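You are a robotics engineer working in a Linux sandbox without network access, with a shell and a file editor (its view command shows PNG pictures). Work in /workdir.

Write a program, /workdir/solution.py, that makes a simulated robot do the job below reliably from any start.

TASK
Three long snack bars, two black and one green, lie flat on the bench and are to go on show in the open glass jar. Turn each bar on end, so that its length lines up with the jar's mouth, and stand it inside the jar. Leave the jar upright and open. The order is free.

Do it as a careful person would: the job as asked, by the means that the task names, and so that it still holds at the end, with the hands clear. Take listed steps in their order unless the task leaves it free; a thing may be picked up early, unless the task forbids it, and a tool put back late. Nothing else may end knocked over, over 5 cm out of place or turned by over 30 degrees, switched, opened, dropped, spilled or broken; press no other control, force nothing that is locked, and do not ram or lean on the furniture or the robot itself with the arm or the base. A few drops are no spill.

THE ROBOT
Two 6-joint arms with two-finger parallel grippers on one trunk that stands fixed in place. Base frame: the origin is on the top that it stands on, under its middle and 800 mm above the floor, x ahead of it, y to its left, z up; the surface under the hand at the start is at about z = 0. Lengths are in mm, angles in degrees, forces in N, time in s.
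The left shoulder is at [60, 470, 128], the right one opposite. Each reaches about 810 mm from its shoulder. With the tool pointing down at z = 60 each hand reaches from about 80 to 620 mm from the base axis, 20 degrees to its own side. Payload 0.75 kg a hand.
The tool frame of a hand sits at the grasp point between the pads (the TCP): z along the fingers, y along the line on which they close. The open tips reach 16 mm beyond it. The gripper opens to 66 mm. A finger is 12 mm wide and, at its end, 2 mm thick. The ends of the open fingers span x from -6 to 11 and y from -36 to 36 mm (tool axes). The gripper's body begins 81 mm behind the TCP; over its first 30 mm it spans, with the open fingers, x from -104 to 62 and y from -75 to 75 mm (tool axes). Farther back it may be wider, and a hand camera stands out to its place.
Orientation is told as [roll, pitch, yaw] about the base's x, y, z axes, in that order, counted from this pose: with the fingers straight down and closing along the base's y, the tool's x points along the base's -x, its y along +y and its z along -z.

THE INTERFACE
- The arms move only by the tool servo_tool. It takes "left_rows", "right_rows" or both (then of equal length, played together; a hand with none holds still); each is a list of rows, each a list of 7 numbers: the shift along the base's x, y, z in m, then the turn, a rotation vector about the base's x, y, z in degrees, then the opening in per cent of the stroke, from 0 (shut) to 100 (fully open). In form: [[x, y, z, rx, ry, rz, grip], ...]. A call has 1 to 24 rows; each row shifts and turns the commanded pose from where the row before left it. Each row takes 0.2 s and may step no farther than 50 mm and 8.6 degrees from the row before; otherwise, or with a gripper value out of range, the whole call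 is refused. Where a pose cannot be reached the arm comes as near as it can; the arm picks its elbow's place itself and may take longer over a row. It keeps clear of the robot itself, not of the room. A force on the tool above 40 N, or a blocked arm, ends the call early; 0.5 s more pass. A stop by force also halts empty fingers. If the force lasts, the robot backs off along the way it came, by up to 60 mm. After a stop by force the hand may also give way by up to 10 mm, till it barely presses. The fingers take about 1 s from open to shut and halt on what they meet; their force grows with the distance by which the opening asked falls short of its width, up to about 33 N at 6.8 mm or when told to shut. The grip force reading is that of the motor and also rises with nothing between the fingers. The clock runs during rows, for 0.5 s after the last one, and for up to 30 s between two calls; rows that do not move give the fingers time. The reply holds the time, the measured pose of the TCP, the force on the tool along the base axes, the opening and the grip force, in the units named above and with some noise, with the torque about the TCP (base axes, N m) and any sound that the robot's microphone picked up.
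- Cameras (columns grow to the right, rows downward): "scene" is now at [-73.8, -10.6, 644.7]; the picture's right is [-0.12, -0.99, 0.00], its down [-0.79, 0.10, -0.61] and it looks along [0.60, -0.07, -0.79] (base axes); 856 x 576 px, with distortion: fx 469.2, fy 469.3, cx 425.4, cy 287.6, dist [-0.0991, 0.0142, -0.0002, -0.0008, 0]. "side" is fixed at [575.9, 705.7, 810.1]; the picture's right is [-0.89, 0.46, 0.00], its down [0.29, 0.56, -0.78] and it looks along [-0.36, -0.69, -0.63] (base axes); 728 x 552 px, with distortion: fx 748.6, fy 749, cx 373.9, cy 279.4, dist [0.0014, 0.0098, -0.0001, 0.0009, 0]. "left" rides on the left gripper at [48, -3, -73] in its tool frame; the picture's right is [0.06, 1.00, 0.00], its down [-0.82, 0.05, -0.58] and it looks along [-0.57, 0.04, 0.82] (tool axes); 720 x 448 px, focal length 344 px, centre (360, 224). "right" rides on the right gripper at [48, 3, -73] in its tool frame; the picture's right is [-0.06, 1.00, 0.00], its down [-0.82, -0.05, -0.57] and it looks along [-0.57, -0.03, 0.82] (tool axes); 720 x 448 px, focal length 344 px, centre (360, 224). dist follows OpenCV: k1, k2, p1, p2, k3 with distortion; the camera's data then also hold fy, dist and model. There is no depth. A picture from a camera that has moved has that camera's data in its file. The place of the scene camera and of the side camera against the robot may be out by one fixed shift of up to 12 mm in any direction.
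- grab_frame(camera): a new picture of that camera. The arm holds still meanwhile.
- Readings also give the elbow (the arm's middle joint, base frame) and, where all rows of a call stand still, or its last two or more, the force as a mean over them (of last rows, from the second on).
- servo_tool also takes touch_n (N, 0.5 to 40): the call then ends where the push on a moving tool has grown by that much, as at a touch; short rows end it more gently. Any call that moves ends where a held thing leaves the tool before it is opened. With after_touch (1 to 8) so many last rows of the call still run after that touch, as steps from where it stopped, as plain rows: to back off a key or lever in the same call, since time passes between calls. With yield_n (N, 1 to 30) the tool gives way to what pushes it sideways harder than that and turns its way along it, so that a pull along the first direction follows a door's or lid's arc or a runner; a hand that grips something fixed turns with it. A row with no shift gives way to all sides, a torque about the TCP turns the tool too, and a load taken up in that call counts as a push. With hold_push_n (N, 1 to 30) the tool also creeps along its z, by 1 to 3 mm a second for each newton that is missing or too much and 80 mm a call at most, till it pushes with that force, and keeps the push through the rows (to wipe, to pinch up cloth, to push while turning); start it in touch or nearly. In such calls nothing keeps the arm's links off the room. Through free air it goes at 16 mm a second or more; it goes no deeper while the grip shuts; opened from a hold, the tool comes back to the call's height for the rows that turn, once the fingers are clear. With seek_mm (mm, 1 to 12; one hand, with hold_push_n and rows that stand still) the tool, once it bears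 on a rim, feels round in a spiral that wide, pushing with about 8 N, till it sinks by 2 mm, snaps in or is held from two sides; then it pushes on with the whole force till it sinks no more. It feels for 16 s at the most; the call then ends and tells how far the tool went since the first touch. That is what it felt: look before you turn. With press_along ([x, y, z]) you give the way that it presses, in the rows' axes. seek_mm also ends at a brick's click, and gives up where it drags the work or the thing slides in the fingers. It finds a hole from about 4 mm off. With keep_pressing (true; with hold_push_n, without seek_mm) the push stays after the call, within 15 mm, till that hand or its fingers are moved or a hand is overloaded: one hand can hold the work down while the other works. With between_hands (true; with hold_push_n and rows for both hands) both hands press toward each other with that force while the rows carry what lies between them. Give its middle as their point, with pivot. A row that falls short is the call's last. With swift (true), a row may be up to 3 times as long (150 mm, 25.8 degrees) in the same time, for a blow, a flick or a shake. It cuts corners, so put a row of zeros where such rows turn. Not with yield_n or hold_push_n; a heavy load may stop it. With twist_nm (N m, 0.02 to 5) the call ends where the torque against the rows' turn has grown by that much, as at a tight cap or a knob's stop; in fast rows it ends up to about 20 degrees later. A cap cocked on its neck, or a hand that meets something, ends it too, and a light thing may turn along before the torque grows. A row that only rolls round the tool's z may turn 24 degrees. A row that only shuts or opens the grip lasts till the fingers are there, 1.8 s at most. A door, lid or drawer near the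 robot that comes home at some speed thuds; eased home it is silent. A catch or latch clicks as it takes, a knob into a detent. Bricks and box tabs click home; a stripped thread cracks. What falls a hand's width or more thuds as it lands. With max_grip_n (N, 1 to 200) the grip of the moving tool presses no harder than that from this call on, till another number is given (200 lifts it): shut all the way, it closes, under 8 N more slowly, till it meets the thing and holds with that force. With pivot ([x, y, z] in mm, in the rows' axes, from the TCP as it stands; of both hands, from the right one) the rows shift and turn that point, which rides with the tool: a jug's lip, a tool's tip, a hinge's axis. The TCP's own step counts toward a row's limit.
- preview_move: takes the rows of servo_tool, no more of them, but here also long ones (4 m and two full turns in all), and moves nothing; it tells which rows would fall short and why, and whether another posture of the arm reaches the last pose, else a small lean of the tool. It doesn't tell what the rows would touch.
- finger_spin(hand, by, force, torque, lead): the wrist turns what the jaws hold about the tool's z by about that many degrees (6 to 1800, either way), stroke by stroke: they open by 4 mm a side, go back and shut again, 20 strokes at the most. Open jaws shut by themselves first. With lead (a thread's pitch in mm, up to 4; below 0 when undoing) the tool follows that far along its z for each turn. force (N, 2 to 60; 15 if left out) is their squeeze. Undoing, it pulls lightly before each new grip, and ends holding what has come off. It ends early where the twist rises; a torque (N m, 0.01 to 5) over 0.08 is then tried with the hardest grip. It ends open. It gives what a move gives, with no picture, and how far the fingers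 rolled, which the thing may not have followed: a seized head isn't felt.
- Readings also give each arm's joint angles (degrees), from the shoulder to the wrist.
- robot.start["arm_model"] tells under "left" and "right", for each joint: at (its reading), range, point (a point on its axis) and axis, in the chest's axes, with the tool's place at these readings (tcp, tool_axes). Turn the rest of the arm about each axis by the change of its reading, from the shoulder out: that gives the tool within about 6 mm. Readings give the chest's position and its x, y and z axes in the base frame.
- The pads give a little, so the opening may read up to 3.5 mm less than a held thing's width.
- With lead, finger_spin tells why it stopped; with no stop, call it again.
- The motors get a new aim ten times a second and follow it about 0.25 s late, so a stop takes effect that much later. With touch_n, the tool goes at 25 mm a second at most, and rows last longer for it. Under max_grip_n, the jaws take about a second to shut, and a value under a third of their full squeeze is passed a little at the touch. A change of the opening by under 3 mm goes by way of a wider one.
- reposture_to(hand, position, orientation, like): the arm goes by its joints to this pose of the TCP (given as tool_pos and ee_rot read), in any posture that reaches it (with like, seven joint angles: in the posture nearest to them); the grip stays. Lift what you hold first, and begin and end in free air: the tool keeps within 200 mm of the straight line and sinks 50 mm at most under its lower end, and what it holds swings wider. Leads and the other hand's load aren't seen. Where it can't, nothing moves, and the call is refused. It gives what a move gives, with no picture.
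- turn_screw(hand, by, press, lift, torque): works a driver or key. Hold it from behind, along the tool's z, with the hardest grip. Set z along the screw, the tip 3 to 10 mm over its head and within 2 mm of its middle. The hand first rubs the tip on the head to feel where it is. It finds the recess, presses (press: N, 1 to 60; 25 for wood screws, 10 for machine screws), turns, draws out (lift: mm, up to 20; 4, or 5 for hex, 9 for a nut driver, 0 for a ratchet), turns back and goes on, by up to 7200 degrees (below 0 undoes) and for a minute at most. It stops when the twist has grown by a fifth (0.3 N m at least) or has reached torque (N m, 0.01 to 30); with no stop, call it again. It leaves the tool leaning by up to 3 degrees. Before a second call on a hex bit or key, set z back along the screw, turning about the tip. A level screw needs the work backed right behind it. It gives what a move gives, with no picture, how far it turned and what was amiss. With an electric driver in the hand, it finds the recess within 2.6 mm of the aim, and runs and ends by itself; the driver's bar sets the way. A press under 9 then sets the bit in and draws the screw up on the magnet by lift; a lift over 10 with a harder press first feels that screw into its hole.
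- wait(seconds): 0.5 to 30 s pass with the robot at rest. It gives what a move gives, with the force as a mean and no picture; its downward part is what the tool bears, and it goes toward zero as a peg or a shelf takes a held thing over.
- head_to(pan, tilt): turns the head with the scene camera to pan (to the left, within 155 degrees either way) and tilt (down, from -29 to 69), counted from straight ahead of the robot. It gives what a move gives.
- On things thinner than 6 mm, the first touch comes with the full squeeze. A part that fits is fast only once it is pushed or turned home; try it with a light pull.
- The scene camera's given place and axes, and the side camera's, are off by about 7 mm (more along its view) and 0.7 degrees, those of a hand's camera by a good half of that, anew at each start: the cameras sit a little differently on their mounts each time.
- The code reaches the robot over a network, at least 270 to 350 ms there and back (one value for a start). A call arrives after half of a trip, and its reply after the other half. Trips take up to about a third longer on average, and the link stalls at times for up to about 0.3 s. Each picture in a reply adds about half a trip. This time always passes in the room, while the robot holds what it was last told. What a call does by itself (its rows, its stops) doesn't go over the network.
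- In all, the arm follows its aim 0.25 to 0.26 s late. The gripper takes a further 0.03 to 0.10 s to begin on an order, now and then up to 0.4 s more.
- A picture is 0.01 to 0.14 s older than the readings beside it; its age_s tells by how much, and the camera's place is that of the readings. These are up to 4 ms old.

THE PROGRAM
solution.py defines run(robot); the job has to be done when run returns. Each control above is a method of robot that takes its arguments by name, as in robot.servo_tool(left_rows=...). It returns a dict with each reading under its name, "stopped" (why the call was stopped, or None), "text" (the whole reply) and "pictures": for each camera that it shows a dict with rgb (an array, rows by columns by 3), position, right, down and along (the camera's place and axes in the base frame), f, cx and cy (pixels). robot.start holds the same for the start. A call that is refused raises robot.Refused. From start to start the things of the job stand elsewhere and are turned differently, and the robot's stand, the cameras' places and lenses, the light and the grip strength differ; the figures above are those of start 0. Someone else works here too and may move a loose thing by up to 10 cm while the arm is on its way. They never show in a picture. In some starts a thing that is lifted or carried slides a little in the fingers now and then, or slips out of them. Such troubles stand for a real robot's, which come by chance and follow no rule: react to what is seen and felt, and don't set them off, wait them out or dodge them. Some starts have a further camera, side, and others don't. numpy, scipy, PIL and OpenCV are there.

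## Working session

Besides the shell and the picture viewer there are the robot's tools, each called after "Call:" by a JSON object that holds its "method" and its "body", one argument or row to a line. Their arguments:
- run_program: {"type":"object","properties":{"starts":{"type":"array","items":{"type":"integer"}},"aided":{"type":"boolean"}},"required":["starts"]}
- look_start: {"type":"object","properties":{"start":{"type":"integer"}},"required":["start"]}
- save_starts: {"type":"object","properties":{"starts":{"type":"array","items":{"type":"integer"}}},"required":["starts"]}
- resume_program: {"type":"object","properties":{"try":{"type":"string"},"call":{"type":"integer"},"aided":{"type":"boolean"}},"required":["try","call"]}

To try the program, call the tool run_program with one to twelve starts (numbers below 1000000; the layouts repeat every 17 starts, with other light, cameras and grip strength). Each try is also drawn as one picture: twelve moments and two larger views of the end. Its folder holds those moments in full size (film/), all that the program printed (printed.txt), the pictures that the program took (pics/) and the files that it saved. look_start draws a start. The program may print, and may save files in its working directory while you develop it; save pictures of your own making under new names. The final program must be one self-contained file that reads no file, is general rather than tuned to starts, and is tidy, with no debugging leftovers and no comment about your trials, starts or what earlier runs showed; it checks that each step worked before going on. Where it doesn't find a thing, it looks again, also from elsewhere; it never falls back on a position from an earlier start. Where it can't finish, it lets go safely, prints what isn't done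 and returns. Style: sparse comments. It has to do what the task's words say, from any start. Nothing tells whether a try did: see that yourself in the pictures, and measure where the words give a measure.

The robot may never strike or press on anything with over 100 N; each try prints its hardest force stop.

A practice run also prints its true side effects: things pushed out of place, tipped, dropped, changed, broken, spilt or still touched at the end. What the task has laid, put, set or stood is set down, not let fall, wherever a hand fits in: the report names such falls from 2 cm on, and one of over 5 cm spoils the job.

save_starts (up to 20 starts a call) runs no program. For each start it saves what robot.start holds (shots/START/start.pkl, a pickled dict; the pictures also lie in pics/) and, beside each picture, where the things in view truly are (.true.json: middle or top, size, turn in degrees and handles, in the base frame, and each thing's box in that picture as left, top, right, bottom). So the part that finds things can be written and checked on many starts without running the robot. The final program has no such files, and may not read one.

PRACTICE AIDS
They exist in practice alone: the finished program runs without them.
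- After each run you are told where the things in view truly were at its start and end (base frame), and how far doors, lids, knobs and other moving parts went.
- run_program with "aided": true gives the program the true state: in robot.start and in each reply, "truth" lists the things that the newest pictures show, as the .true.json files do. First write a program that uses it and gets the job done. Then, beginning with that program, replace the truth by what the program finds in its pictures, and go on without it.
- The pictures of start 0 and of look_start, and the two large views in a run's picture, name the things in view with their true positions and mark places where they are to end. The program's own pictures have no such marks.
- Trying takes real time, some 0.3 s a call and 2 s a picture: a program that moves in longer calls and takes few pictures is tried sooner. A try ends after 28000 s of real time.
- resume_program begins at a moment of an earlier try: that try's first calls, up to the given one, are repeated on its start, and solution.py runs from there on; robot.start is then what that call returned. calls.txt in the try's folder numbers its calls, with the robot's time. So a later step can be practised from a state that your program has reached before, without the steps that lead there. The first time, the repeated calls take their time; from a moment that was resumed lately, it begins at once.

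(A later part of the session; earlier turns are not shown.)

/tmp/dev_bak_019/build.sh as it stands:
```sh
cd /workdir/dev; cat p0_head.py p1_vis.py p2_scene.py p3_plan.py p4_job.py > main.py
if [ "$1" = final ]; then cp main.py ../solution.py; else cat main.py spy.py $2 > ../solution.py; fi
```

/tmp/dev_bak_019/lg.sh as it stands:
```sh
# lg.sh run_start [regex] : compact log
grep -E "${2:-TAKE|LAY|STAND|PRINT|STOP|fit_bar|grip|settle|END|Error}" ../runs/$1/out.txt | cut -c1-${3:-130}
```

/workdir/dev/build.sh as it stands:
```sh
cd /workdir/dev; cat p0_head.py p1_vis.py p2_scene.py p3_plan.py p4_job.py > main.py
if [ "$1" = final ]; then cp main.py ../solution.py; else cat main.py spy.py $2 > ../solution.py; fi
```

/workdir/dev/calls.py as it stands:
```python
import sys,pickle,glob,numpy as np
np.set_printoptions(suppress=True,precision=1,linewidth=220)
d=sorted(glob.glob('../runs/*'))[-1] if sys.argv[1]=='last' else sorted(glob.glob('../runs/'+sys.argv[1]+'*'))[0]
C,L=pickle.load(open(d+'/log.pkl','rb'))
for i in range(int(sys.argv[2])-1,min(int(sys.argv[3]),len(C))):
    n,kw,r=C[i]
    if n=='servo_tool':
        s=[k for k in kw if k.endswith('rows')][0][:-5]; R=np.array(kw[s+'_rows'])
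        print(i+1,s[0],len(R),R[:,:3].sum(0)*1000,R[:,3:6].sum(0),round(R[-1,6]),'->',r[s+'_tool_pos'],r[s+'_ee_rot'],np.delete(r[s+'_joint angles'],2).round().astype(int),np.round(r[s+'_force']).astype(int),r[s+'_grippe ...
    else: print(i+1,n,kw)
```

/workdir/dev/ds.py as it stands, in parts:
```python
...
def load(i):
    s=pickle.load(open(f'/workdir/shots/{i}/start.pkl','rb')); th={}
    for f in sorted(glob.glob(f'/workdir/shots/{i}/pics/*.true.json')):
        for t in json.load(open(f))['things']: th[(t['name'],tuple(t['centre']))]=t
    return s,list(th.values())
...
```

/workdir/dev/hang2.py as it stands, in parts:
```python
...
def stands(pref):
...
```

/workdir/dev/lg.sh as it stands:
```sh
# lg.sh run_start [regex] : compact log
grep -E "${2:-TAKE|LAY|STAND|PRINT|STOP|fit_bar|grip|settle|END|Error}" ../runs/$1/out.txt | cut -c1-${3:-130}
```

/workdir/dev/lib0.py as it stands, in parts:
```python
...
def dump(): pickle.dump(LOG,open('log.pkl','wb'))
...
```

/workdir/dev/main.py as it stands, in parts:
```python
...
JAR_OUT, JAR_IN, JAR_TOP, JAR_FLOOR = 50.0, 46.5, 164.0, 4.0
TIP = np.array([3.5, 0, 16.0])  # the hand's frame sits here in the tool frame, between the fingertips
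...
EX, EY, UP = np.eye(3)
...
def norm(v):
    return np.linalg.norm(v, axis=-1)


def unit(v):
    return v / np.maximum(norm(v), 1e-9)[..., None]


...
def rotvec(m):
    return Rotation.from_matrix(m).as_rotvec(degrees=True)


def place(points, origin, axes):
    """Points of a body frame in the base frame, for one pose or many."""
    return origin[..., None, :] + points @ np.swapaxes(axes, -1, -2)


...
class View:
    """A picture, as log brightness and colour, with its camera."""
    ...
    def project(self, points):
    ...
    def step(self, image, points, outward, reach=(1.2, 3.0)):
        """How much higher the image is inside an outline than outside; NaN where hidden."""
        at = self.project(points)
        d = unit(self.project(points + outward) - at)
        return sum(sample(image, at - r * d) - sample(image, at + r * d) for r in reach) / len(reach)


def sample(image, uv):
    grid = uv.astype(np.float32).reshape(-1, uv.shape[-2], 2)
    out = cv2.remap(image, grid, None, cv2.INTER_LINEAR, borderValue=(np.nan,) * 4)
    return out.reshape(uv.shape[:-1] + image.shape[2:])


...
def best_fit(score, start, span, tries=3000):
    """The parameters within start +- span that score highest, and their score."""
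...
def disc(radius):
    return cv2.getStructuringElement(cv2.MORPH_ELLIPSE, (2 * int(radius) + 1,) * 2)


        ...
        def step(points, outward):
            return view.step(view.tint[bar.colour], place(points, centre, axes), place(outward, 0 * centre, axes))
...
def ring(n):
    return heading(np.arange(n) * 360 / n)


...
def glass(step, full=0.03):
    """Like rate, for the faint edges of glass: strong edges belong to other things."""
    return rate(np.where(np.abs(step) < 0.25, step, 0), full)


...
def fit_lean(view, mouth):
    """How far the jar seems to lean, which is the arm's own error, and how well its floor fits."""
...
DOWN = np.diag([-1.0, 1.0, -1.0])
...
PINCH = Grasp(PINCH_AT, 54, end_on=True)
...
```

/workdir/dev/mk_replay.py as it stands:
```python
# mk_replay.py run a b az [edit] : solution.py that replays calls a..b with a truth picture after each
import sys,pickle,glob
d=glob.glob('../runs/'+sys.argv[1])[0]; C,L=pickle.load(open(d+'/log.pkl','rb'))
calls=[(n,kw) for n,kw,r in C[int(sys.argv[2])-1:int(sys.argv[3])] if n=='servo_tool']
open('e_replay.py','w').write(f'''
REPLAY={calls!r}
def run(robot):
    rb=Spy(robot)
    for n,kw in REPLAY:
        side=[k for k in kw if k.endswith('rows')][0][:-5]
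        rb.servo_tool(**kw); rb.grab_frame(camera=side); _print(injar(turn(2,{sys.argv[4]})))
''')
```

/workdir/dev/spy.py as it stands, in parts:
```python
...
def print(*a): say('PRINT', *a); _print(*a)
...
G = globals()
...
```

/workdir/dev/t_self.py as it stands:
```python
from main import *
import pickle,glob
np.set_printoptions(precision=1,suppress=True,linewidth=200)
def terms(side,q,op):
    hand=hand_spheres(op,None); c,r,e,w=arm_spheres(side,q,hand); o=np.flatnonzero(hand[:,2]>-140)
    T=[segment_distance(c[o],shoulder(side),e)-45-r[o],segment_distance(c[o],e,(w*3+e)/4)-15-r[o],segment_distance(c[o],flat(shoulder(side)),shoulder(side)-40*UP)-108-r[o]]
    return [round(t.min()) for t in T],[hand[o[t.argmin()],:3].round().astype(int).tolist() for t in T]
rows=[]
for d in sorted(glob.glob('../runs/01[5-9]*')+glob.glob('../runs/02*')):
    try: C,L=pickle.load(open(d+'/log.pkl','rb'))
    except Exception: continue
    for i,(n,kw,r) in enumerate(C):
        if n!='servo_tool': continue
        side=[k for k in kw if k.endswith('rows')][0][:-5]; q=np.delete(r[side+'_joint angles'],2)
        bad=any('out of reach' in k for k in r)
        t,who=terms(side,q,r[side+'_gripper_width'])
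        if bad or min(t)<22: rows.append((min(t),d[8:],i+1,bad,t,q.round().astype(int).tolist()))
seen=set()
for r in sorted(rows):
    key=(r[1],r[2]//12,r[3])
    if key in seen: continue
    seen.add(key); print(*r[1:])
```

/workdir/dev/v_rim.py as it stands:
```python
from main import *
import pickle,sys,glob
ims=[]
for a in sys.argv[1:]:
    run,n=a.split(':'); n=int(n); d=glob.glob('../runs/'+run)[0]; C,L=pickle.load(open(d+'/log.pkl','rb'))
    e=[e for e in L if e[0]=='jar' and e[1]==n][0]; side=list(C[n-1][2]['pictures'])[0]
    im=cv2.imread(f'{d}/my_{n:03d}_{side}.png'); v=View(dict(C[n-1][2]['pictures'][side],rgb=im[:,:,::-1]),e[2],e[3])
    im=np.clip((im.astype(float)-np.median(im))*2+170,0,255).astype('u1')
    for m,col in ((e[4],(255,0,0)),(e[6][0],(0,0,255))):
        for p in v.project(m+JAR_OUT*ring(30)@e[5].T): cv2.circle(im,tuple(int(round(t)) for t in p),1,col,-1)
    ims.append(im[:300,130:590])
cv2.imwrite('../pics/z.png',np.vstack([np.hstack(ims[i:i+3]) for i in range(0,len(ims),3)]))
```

```bash
cd /workdir/dev; python calls.py 026_start1053 202 212 | cut -c1-150; python v_rim.py 026_start1037:33 026_start1037:36 026_start1037:38; sed -i 's/_print(injar(turn(2,{sys.argv\[4\]})))/_print({sys.argv[4]})/' mk_replay.py; python mk_replay.py 026_start1053 204 212 "[b for b in brief(STATE['r']) if b[1][2]<40]"; sh build.sh x e_replay.py
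```

```text
202 l 4 [  1.3   1.7 -67.5] [ 0.9  1.1 -0. ] 0 -> [174.8, 80.0, 71.2] [-0.6, 4.9, 30.1] [ 71  14 102   5  62  99] [ 1 -2  4] 25.1   
203 l 4 [ -0.6   2.4 -26.1] [ 0.5  0.4 -0.2] 0 -> [175.0, 83.8, 42.7] [0.0, 5.2, 30.1] [ 71  17 105   6  58  98] [-1 -4  5] 25.1   
204 l 20 [ -0.8  -1.4 -39.6] [ 0.1 -0.2 -0.1] 0 -> [175.9, 82.7, 18.0] [0.5, 5.1, 30.0] [ 71  20 106   6  54  97] [-1  5 -1] 25.1 stopped in row 16 (l
205 l 1 [0. 0. 0.] [0. 0. 0.] 70 -> [175.7, 83.5, 17.9] [0.7, 4.9, 30.1] [ 71  20 106   6  55  97] [ 0  2 -1] 45.9  {'max_grip_n': 18} 
206 l 3 [-0.1  0.2 16. ] [-0.7 -0.3 -0. ] 70 -> [174.1, 87.5, 22.8] [1.6, 4.7, 29.9] [ 71  19 106   6  56  97] [ 2 -3 -6] 45.9   
207 l 2 [ 1.5 -3.8 11.1] [-1.5 -0.5  0.2] 70 -> [174.8, 84.5, 32.8] [0.3, 5.0, 30.0] [ 71  18 105   6  56  98] [-1  0 -8] 45.9   
208 l 7 [-18.2  32.1   1.1] [-0.3 -0.1  0. ] 70 -> [158.5, 112.6, 41.5] [-0.7, 5.1, 30.1] [ 72  11 113   6  54  98] [  5 -13  -2] 45.9   
209 l 2 [-1.9  4.  -7.6] [ 0.7  0.3 -0.2] 70 -> [156.9, 117.2, 36.0] [-0.6, 5.0, 30.1] [ 72  11 115   6  53  98] [  6 -10  -1] 45.9   
210 l 8 [ 21.9 -39.   -2.1] [ 0.5  0.3 -0.2] 70 -> [176.2, 78.6, 38.8] [-1.0, 5.3, 29.6] [ 71  17 104   6  56  97] [-5 12 -1] 45.9   
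211 l 1 [ 2.6 -0.4 -4.9] [1.  0.2 0.3] 70 -> [179.0, 78.2, 33.9] [0.1, 5.0, 30.0] [ 71  19 104   6  57  97] [-6 12  0] 45.9   
212 l 5 [  0.   0. 120.] [0. 0. 0.] 70 -> [180.8, 75.7, 140.3] [2.1, 4.6, 30.1] [70 13 90  5 78 99] [-1 -1 -8] 45.9   
```

View /workdir/pics/z.png

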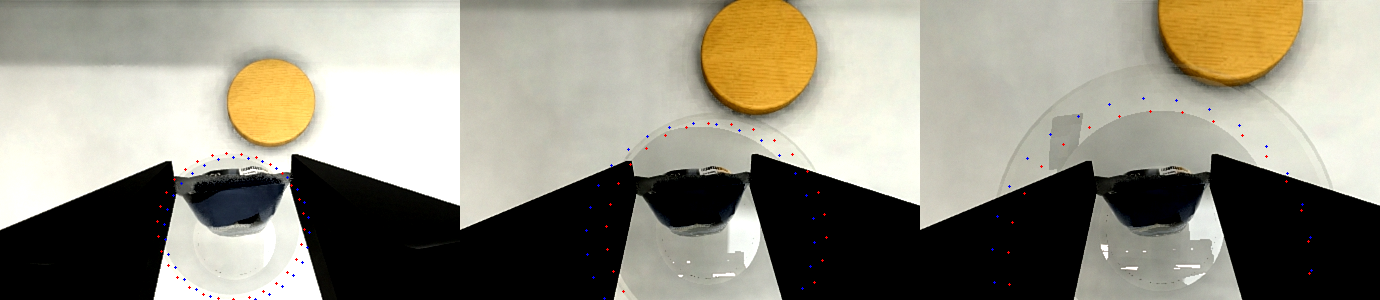

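Call:
{"method": "resume_program", "body": {
  "try": "026_start1053",
  "call": 203,
  "aided": true
}}

```text
start 1053: the program ran to its end; ended at 584 s after 18 calls; force stops 4, the hardest at 48 N; side effects: none; picture: runs/027_start1053/film.png
truly, at the start (base frame, mm): sesame bar middle [163.0, 130.0, 10.0], turned -116.0 degrees; glass storage jar middle [179.0, 283.0, 82.0], turned 23.0 degrees; pea stick pack middle [242.0, 436.0, 10.0], turned 128.0 degrees; sesame bar middle [413.0, 103.0, 10.0], turned 2.0 degrees; power key of the label printer middle [280.0, -482.0, 89.0], slid to -0.0 (shut 0.0, open 2.0); green sweets key of the label printer middle [280.0, -520.0, 89.0], slid to -0.0 (shut 0.0, open 2.0); lid of the label printer middle [374.0, -520.0, 92.0], turned to -0.0 degrees (shut 0.0, open 105.0); purple sweets key of the label printer middle [280.0, -558.0, 89.0], slid to -0.0 (shut 0.0, open 2.0); label printer middle [323.0, -520.0, 44.0], turned -90.0 degrees; shop scale tare button middle [226.0, -290.0, 64.0], slid to -0.0 (shut 0.0, open 2.0); shop scale middle [370.0, -230.0, 210.0], turned -90.0 degrees; purple tub lid middle [268.0, 730.0, 64.0], turned -90.0 degrees; lid middle [550.0, 320.0, 13.0], turned -90.0 degrees; label printer cord middle [609.0, -571.0, 24.0]; tub with the purple lid middle [268.0, 730.0, 33.0], turned -90.0 degrees
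truly, at the end (base frame, mm): sesame bar middle [89.0, 90.0, 10.0], turned -124.0 degrees; glass storage jar middle [174.0, 292.0, 82.0], turned 19.0 degrees; pea stick pack middle [284.0, 476.0, 10.0], turned -77.0 degrees; sesame bar middle [449.0, 156.0, 10.0], turned -8.0 degrees; power key of the label printer middle [280.0, -482.0, 89.0], slid to -0.0 (shut 0.0, open 2.0); green sweets key of the label printer middle [280.0, -520.0, 89.0], slid to -0.0 (shut 0.0, open 2.0); lid of the label printer middle [374.0, -520.0, 92.0], turned to -0.0 degrees (shut 0.0, open 105.0); purple sweets key of the label printer middle [280.0, -558.0, 89.0], slid to -0.0 (shut 0.0, open 2.0); label printer middle [323.0, -520.0, 44.0], turned -90.0 degrees; shop scale tare button middle [226.0, -290.0, 64.0], slid to -0.0 (shut 0.0, open 2.0); shop scale middle [370.0, -230.0, 210.0], turned -90.0 degrees; label printer cord middle [609.0, -571.0, 24.0]
truly, parts that move: power key of the label printer slides from 0 (shut) to 2 (open) mm: -0 at the start, -0 to -0 on the way, -0 at the end; green sweets key of the label printer slides from 0 (shut) to 2 (open) mm: -0 at the start, -0 to -0 on the way, -0 at the end; lid of the label printer turns from 0 (shut) to 105 (open) degrees: -0 at the start, -0 to -0 on the way, -0 at the end; purple sweets key of the label printer slides from 0 (shut) to 2 (open) mm: -0 at the start, -0 to -0 on the way, -0 at the end; shop scale tare button slides from 0 (shut) to 2 (open) mm: -0 at the start, -0 to -0 on the way, -0 at the end; left bench cupboard door turns from 0 (shut) to 108 (open) degrees: 0 at the start, 0 to 0 on the way, 0 at the end
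[('ses', [89, 90, 10], 146, 0), ('pea', [284, 476, 10], 13, 180), ('ses', [449, 156, 10], 82, 0)]
[('ses', [89, 90, 10], 146, 0), ('pea', [284, 476, 10], 13, 180), ('ses', [449, 156, 10], 82, 0)]
[('ses', [89, 90, 10], 146, 0), ('pea', [284, 476, 10], 13, 180), ('ses', [449, 156, 10], 82, 0)]
[('ses', [89, 90, 10], 146, 0), ('pea', [284, 476, 10], 13, 180), ('ses', [449, 156, 10], 82, 0)]
[('ses', [89, 90, 10], 146, 0), ('pea', [284, 476, 10], 13, 180), ('ses', [449, 156, 10], 82, 0)]
[('ses', [89, 90, 10], 146, 0), ('pea', [284, 476, 10], 13, 180), ('ses', [449, 156, 10], 82, 0)]
[('ses', [89, 90, 10], 146, 0), ('pea', [284, 476, 10], 13, 180), ('ses', [449, 156, 10], 82, 0)]
[('ses', [89, 90, 10], 146, 0), ('pea', [284, 476, 10], 13, 180), ('ses', [449, 156, 10], 82, 0)]
[('ses', [89, 90, 10], 146, 0), ('pea', [284, 476, 10], 13, 180), ('ses', [449, 156, 10], 82, 0)]
```

```bash
cd /workdir/dev; cat > t_rim2.py <<'E'
from main import *
from hang2 import stands
import pickle,sys,os
np.set_printoptions(precision=1,suppress=True,linewidth=200)
def build():
    D=[]; cache={}
    for s in stands(['019','02[0146]']):
        if s['d'] not in cache: cache={s['d']:pickle.load(open(s['d']+'/log.pkl','rb'))}
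        C,L=cache[s['d']]; side=s['side']; rows=[]
        for k,(n,b) in enumerate(s['h']):
            e=[e for e in L if e[0]=='jar' and e[1]==n][0]
            r=next(c[2] for c in C[:n][::-1] if c[0]=='servo_tool')
            A=Rotation.from_euler('xyz',r[side+'_ee_rot'],degrees=True).as_matrix()@DOWN; P=r[side+'_tool_pos']+A@TIP
            if k==0: ax=[x for x in L if x[0]=='jar' and x[1]==s['h'][1][0]][0][5]
            true=P+A@PINCH.load.pos-ax@(np.array(b[0])-JAR_TOP*UP)
            rows.append([s['d'],n,side,C[n-1][2]['pictures'][side],e[2],e[3],e[4],e[5],e[6][0],k,true,ax])
        D.append(rows)
    return D
if __name__=='__main__':
    D=build(); pickle.dump(D,open('/tmp/rim2.pkl','wb')); E=[]
    for rows in D:
        err=np.array([(r[8]-r[10])@r[11] for r in rows]); E.append(err)
        if np.ptp(err[1:],axis=0).max()>6: print(rows[0][0][8:],rows[0][1],*err)
    E=np.array(E); print(len(E),np.median(E,0),(E-np.median(E[:,1:],1)[:,None]).std(0))
E
python t_rim2.py
```

```text
019_start15 17 [-19.3   5.1   6.5] [-12.8   4.6   0.7] [-3.9  0.5  2.1] [ 0.7 -2.1  3.2]
019_start15 57 [-16.5   5.1  -5.5] [-13.6   3.8  -1.5] [-7.8  0.9 -2.6] [-1.2 -3.4 -1.2]
019_start15 108 [-13.7   5.5   1.3] [-15.4   4.9   8.5] [-7.   0.3  3.1] [ 1.5 -3.2  1.4]
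019_start3 102 [ 4.6 -1.9  6.2] [ 4.1 -2.   4.5] [-1.7 -0.4  2.8] [-4.9  0.2  3.1]
024_start1020 127 [12.4 -6.5 -9. ] [ -0.1   4.4 -22.9] [  0.2   5.5 -14.7] [  6.    9.5 -22.3]
026_start1037 28 [-7.4 -4.9  0.9] [-7.2  0.8  0.7] [-9.4  0.1 -7. ] [-13.7   2.8 -14.7]
026_start1037 137 [-10.8  -2.    0.3] [-9.7  0.6  0. ] [-4.9 -0.8 -0.6] [-3.3 -0.4  0.3]
026_start1052 17 [-0.2 20.2  1.1] [ 0.2 19.9 -0.2] [-2.5  6.7 -2.7] [-2.3 -1.1 -2.8]
026_start1052 50 [-3.4 19.1 -0.3] [-2.8 18.  -1.1] [-2.5  7.6 -6.3] [-5.3 -1.6 -1.6]
026_start1052 103 [-1.5 19.3  9.5] [ 3.5 19.7  0. ] [-2.3  7.3  5.5] [-1.9 -1.9  3.1]
88 [[-5.  -1.2  1.3]
 [-4.8  0.1  0.8]
 [-3.9 -0.2  0.5]
 [-3.2 -0.1  0.9]] [[3.  3.6 2.6]
 [1.9 2.4 1.4]
 [0.2 0.3 1. ]
 [1.6 1.9 1.1]]
```

```bash
cd /workdir/dev; cat > v_prof.py <<'E'
from main import *
import pickle
D=pickle.load(open('/tmp/rim2.pkl','rb')); ims=[]
pick=[r for r in D if ('1037' in r[0][0] and r[0][1]<100)]+D[1::9]
for rows in pick[:10]:
    line=[]
    for r in rows:
        d,n,side,pic,pos,ax,m0,axes,m,k,true,A=r
        if '1037' in d and n in(36,38): m=true+A@(-7,0.5,.5)
        v=View(dict(pic,rgb=cv2.imread(f'{d}/my_{n:03d}_{side}.png')[:,:,::-1].copy()),pos,ax)
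        rr=np.arange(58,36,-.25); P=m+(rr[:,None,None]*ring(320))@axes.T
        im=np.roll(sample(v.dark,v.project(P)),80,1); im=im-np.nanmedian(im[:20],0)
        line.append(np.pad(np.nan_to_num(np.clip(150-im*1200,0,255)).astype('u1'),2))
    ims.append(np.hstack(line))
cv2.imwrite('../pics/z.png',np.vstack(ims))
E
python v_prof.py 2>/dev/null
```

```text
(no output)
```

View /workdir/pics/z.png

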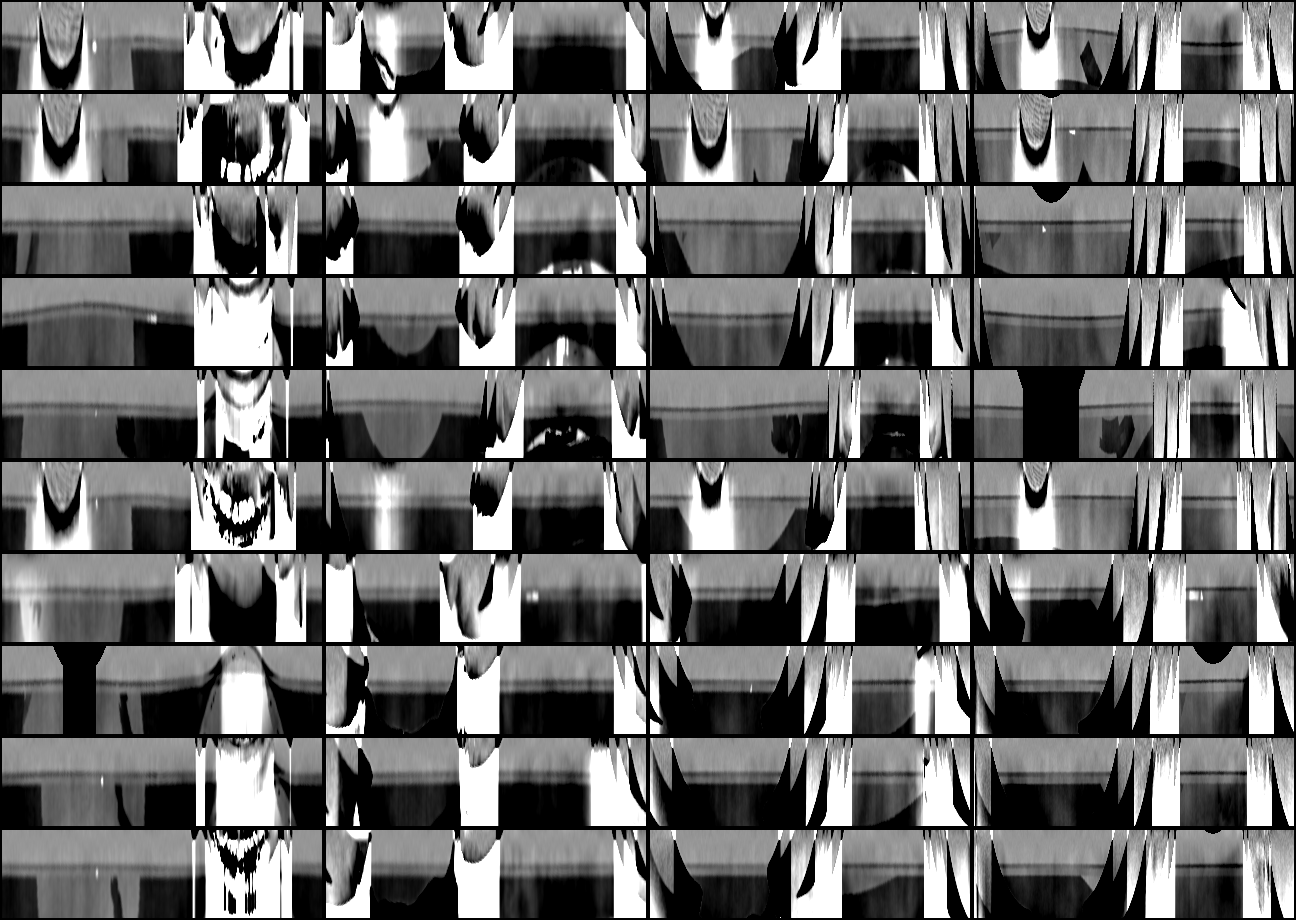

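```bash
cd /workdir/dev; cat > t_rim3.py <<'E'
from main import *
import pickle,sys,time
np.set_printoptions(precision=2,suppress=True,linewidth=200)
D=pickle.load(open('/tmp/rim2.pkl','rb'))
def make(wl,wo,wi,dil,full):
  def fit(view, mouth, axes, span, tries):
    outward = ring(60) @ axes.T
    lines = cv2.morphologyEx(view.dark, cv2.MORPH_TOPHAT, disc(3))
    wide=cv2.dilate(lines,disc(dil))
    def edge(x, radius, reach, full=0.03):
        return glass(view.step(view.dark, x[:, None] + radius * outward, outward, reach), full)
    def line(x,img):
        on, off = (sample(img, view.project(x[:, None] + r * outward)) for r in (JAR_OUT - 0.3, JAR_OUT + 4))
        return glass(on - off, full)
    def rough(x): return wl*line(x,wide)+(wo*edge(x,JAR_OUT-.3,(1.2,2.5)) if wo else 0)+wi*edge(x,JAR_IN,(1.2,2.5))
    def fine(x): return 0.7 * edge(x, JAR_OUT - 0.3, (1.0,), 0.05) + 0.3 * edge(x, JAR_IN, (1.0,), 0.05)
    mouth, quality = best_fit(rough, mouth, span, tries)
    return best_fit(fine, mouth, [3, 3, 5], 2000)[0], quality
  return fit
V=eval(sys.argv[2])
for K in map(int,sys.argv[1]):
    res={n:[] for n in V}; rng=np.random.default_rng(K)
    for rows in D[::1 if K>1 else 2]+[r for r in D if K<2 and ('1037' in r[0][0] or '1020' in r[0][0])]:
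        d,n,side,pic,pos,ax,m0,axes,m,k,true,A=rows[K]
        if '1037' in d and n in(36,38): m=true+A@(-7,0.5,.5)
        if '1020' in d and 127<=n<=138: m=true+A@(-6,0,1)
        v=View(dict(pic,rgb=cv2.imread(f'{d}/my_{n:03d}_{side}.png')[:,:,::-1].copy()),pos,ax)
        span=[[34,34,28],[22]*3,[9]*3,[8]*3][K]; start=m+rng.uniform(-.6,.6,3)*span
        for name,f in V.items():
            x,q=f(v,start,axes,span,span[0]*1000); e=x-m; u=unit(m-pos); a=e@u
            res[name].append((norm(e-a*u),abs(a),q))
    for name,r in res.items():
        r=np.array(r); bad=(r[:,0]>4.5)|(r[:,1]>7)
        print(K,name,len(r),'bad',bad.sum(),'>3',(r[:,:2].max(1)>3).sum(),'qmin good',np.sort(r[~bad,2])[:3],'bad',r[bad][:3].round(1).tolist(),flush=True)
E
VV="dict(cur=fit_rim,a=make(.75,0,.25,1,.02),b=make(.6,.2,.2,1,.02),c=make(.75,0,.25,2,.02))"
(python t_rim3.py 30 "$VV" > /tmp/r0.txt 2>&1 &  python t_rim3.py 21 "$VV" > /tmp/r1.txt 2>&1; wait); cat /tmp/r0.txt /tmp/r1.txt
```

```text
Still running in the background as job /tmp/bash_jobs.1000/c096d596d797 (pid 7830).
```

```bash
cat /tmp/bash_jobs.1000/c096d596d797/stdout /tmp/bash_jobs.1000/c096d596d797/stderr
```

```text
3 cur 88 bad 1 >3 2 qmin good [0.44 0.48 0.49] bad [[4.6, 4.2, 0.6]]
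3 a 88 bad 1 >3 2 qmin good [0.33 0.41 0.42] bad [[4.7, 4.2, 0.5]]
3 b 88 bad 1 >3 3 qmin good [0.34 0.34 0.38] bad [[4.7, 4.2, 0.5]]
3 c 88 bad 1 >3 3 qmin good [0.33 0.43 0.44] bad [[4.7, 4.2, 0.5]]
0 cur 51 bad 4 >3 4 qmin good [0.36 0.39 0.4 ] bad [[2.3, 9.4, 0.5], [3.1, 9.2, 0.6], [1.9, 9.3, 0.7]]
0 a 51 bad 5 >3 14 qmin good [0.35 0.35 0.38] bad [[2.3, 11.4, 0.4], [2.0, 8.7, 0.4], [3.0, 8.8, 0.4]]
0 b 51 bad 7 >3 12 qmin good [0.35 0.37 0.38] bad [[2.7, 11.0, 0.4], [2.3, 9.4, 0.4], [2.1, 8.0, 0.5]]
0 c 51 bad 11 >3 18 qmin good [0.36 0.37 0.38] bad [[2.3, 9.2, 0.5], [2.3, 9.4, 0.4], [3.4, 16.5, 0.5]]
2 cur 88 bad 1 >3 1 qmin good [0.5  0.51 0.53] bad [[3.1, 9.5, 0.7]]
2 a 88 bad 1 >3 1 qmin good [0.34 0.41 0.41] bad [[3.1, 9.5, 0.5]]
2 b 88 bad 1 >3 1 qmin good [0.34 0.36 0.38] bad [[3.1, 9.5, 0.5]]
2 c 88 bad 0 >3 1 qmin good [0.37 0.39 0.41] bad []
1 cur 51 bad 0 >3 0 qmin good [0.46 0.48 0.48] bad []
1 a 51 bad 12 >3 14 qmin good [0.34 0.37 0.37] bad [[1.8, 9.7, 0.5], [1.6, 7.4, 0.3], [1.6, 7.3, 0.5]]
1 b 51 bad 8 >3 11 qmin good [0.35 0.36 0.37] bad [[1.8, 7.6, 0.6], [1.6, 7.1, 0.3], [1.7, 7.3, 0.6]]
1 c 51 bad 9 >3 11 qmin good [0.33 0.36 0.38] bad [[0.3, 15.2, 0.6], [2.1, 8.4, 0.4], [1.6, 7.3, 0.6]]
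```

```bash
cd /workdir/dev; sh lg.sh 026_start1045 "TAKE|LAY|STAND|PRINT|fit_bar" 90 | sed -n 4,22p; python t_self.py | grep -E "True" | head -8; sh lg.sh 026_start1052 "lean|fit_jar" 50 | head -6
```

```text
[15] STAND right 0.0
[37] TAKE right black [ 147. -269.] 104 0 -5 66.0
[41]   fit_bar [ -6.  -12.1  -2.7] [-8.   4.   2.9] 0.79 
[46] LAY [ 130. -240.   10.] 135
[56] TAKE right black [ 120. -240.] 131
[60]   fit_bar [-4.6 22.  -5.7] [-1.7  3.6  6.6] 1.03 
[64] PRINT the right arm does not get where it should
[67] TAKE right black [ 120. -240.] 131
[71]   fit_bar [-3.2 22.  -5.4] [-1.5  3.3  6.5] 1.03 
[75] PRINT the right arm does not get where it should
[78] TAKE right black [ 120. -240.] -49 0 -5 66.0
[82]   fit_bar [11.8 11.2  1.3] [ 4.9 -2.2  3.1] 0.76 
[87] LAY [ 130. -240.   10.] -30
[96] TAKE right black [ 118. -234.] -33
[100]   fit_bar [-3.  23.2 11.3] [6.1 1.3 5.3] 0.9 
[103]   fit_bar [ 1.2 -3.5 -1. ] [-0.1 -2.5 -0.9] 0.9 
[107] STAND right 0.0
[130] TAKE left green [245.  12.] 66 0 -5 66.0
[134]   fit_bar [ 4.8 -3.5 -0.1] [-1.4 -1.3 -2.9] 0.75 
024_start1028 62 True [69, 74, 8] [15, 0, 148, 47, 71, -153]
024_start1028 72 True [69, 75, 8] [16, 0, 148, 47, 70, -153]
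026_start1045 73 True [68, 74, 8] [14, 0, 148, 46, 72, -152]
024_start1028 59 True [70, 74, 9] [15, 0, 148, 47, 71, -153]
026_start1045 61 True [69, 74, 9] [14, 0, 148, 46, 72, -152]
021_start14 58 True [132, 14, 356] [84, 67, 27, -42, 126, -143]
021_start4 20 True [134, 16, 258] [50, 52, 57, -1, 125, -87]
024_start1025 141 True [142, 26, 400] [54, 37, 16, 41, 119, 100]
[17]   fit_jar [-24.1   6.9 -16.2] 0.55 [([-52, 3,
[17]   lean [-6.8  6.6 -0.4] 0.21
[20]   fit_jar [4.5 4.8 7.4] 0.61 [([1, 17, 243], 
[22]   fit_jar [ 3.9 -5.5 -0.7] 0.69 [([9, 13, 163
[25]   fit_jar [ 4.9 -1.7  0.4] 0.49 [([13, 0, 116
[32]   fit_jar [-12.1   3.4   7.3] 0.46 [([24, -18
```

```bash
cd /workdir/dev; grep -h " lean " ../runs/02[01346]*/out.txt | awk '{print $NF}' | sort -n | head -8 | tr '\n' ' '; cat > v_lean.py <<'E'
from main import *
import pickle,sys,glob
ims=[]
for a in sys.argv[1:]:
    run,n=a.split(':'); n=int(n); d=glob.glob('../runs/'+run)[0]; C,L=pickle.load(open(d+'/log.pkl','rb'))
    e=[e for e in L if e[0]=='jar' and e[1]==n][0]; side=list(C[n-1][2]['pictures'])[0]
    im=cv2.imread(f'{d}/my_{n:03d}_{side}.png'); v=View(dict(C[n-1][2]['pictures'][side],rgb=im[:,:,::-1]),e[2],e[3])
    m=e[6][0]; lean,q=fit_lean(v,m); print(rotvec(lean).round(1),round(q,2))
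    im=cv2.resize(np.clip((im.astype(float)-np.median(im))*3+170,0,255).astype('u1'),None,fx=1.5,fy=1.5)
    for P,col in ((m+JAR_OUT*ring(24)@e[5].T,(255,0,0)),(place(JAR_IN*ring(24)-160*UP,m,lean),(0,0,255))):
        for p in v.project(P): cv2.circle(im,tuple(int(round(1.5*t)) for t in p),1,col,-1)
    ims.append(im[:450,320:760])
cv2.imwrite('../pics/z.png',np.hstack(ims))
E
python v_lean.py 026_start1052:17 026_start1052:20 019_start15:17
```

```text
0.21 0.33 0.51 0.52 0.53 0.6 0.63 0.63 [-6.8  6.6 -0.4] 0.21
[2.6 6.2 0.1] 0.64
[2.2 3.3 0.1] 0.22
```

View /workdir/pics/z.png

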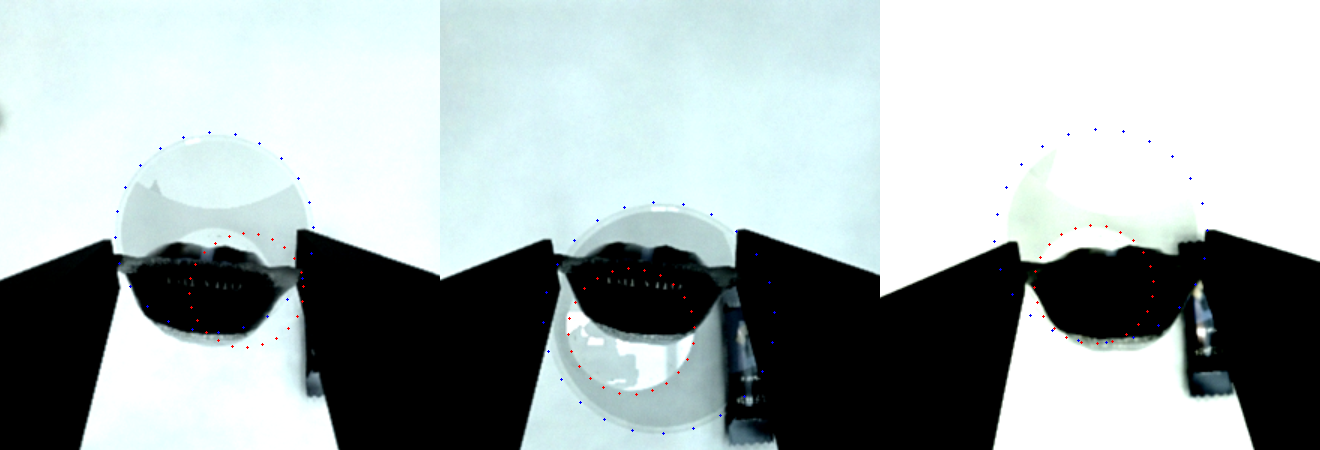

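```bash
cd /workdir/dev; cat > t_lean3.py <<'E'
from main import *
import pickle
np.set_printoptions(precision=1,suppress=True,linewidth=200)
D=pickle.load(open('/tmp/rim2.pkl','rb')); G={}
for rows in D:
    out=[]
    for d,n,side,pic,pos,ax,m0,axes,m,k,true,A in rows:
        v=View(dict(pic,rgb=cv2.imread(f'{d}/my_{n:03d}_{side}.png')[:,:,::-1].copy()),pos,ax)
        l,q=fit_lean(v,m); out.append((*rotvec(l)[:2],q))
    G.setdefault(d,[]).append(out)
E=[]
for d,S in G.items():
    S=np.array(S); ref=S[0,:2][S[0,:2,2].argmax()]
    for j,st in enumerate(S):
        for k,r in enumerate(st): E.append((min(j,2),k,norm(r[:2]-ref[:2]),r[2],ref[2]))
E=np.array(E)
for j in range(3):
    for k in range(4):
        M=E[(E[:,0]==j)&(E[:,1]==k)]; bad=M[:,2]>2.5
        print(j,k,len(M),'median dev %.1f q %.2f'%(np.median(M[:,2]),np.median(M[:,3])),'bad',bad.sum(),'bad q',np.round(np.sort(M[bad,3])[-4:]*100))
print(np.sort(E[(E[:,0]==0)&(E[:,1]==0),4])[:5]*100)
E
timeout 570 python t_lean3.py
```

```text
0 0 30 median dev 0.0 q 0.67 bad 2 bad q [21. 65.]
0 1 30 median dev 1.1 q 0.53 bad 1 bad q [50.]
0 2 30 median dev 1.3 q 0.45 bad 4 bad q [33. 35. 37. 38.]
0 3 30 median dev 1.1 q 0.42 bad 5 bad q [35. 37. 39. 42.]
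1 0 29 median dev 0.6 q 0.51 bad 2 bad q [18. 80.]
1 1 29 median dev 1.2 q 0.46 bad 2 bad q [35. 50.]
1 2 29 median dev 0.9 q 0.48 bad 2 bad q [18. 41.]
1 3 29 median dev 1.0 q 0.36 bad 7 bad q [21. 22. 23. 31.]
2 0 29 median dev 0.7 q 0.46 bad 6 bad q [29. 30. 34. 51.]
2 1 29 median dev 1.5 q 0.26 bad 9 bad q [21. 23. 29. 30.]
2 2 29 median dev 1.6 q 0.34 bad 8 bad q [31. 32. 35. 39.]
2 3 29 median dev 2.3 q 0.25 bad 13 bad q [22. 22. 26. 33.]
[52.3 52.3 52.8 53.5 60. ]
```

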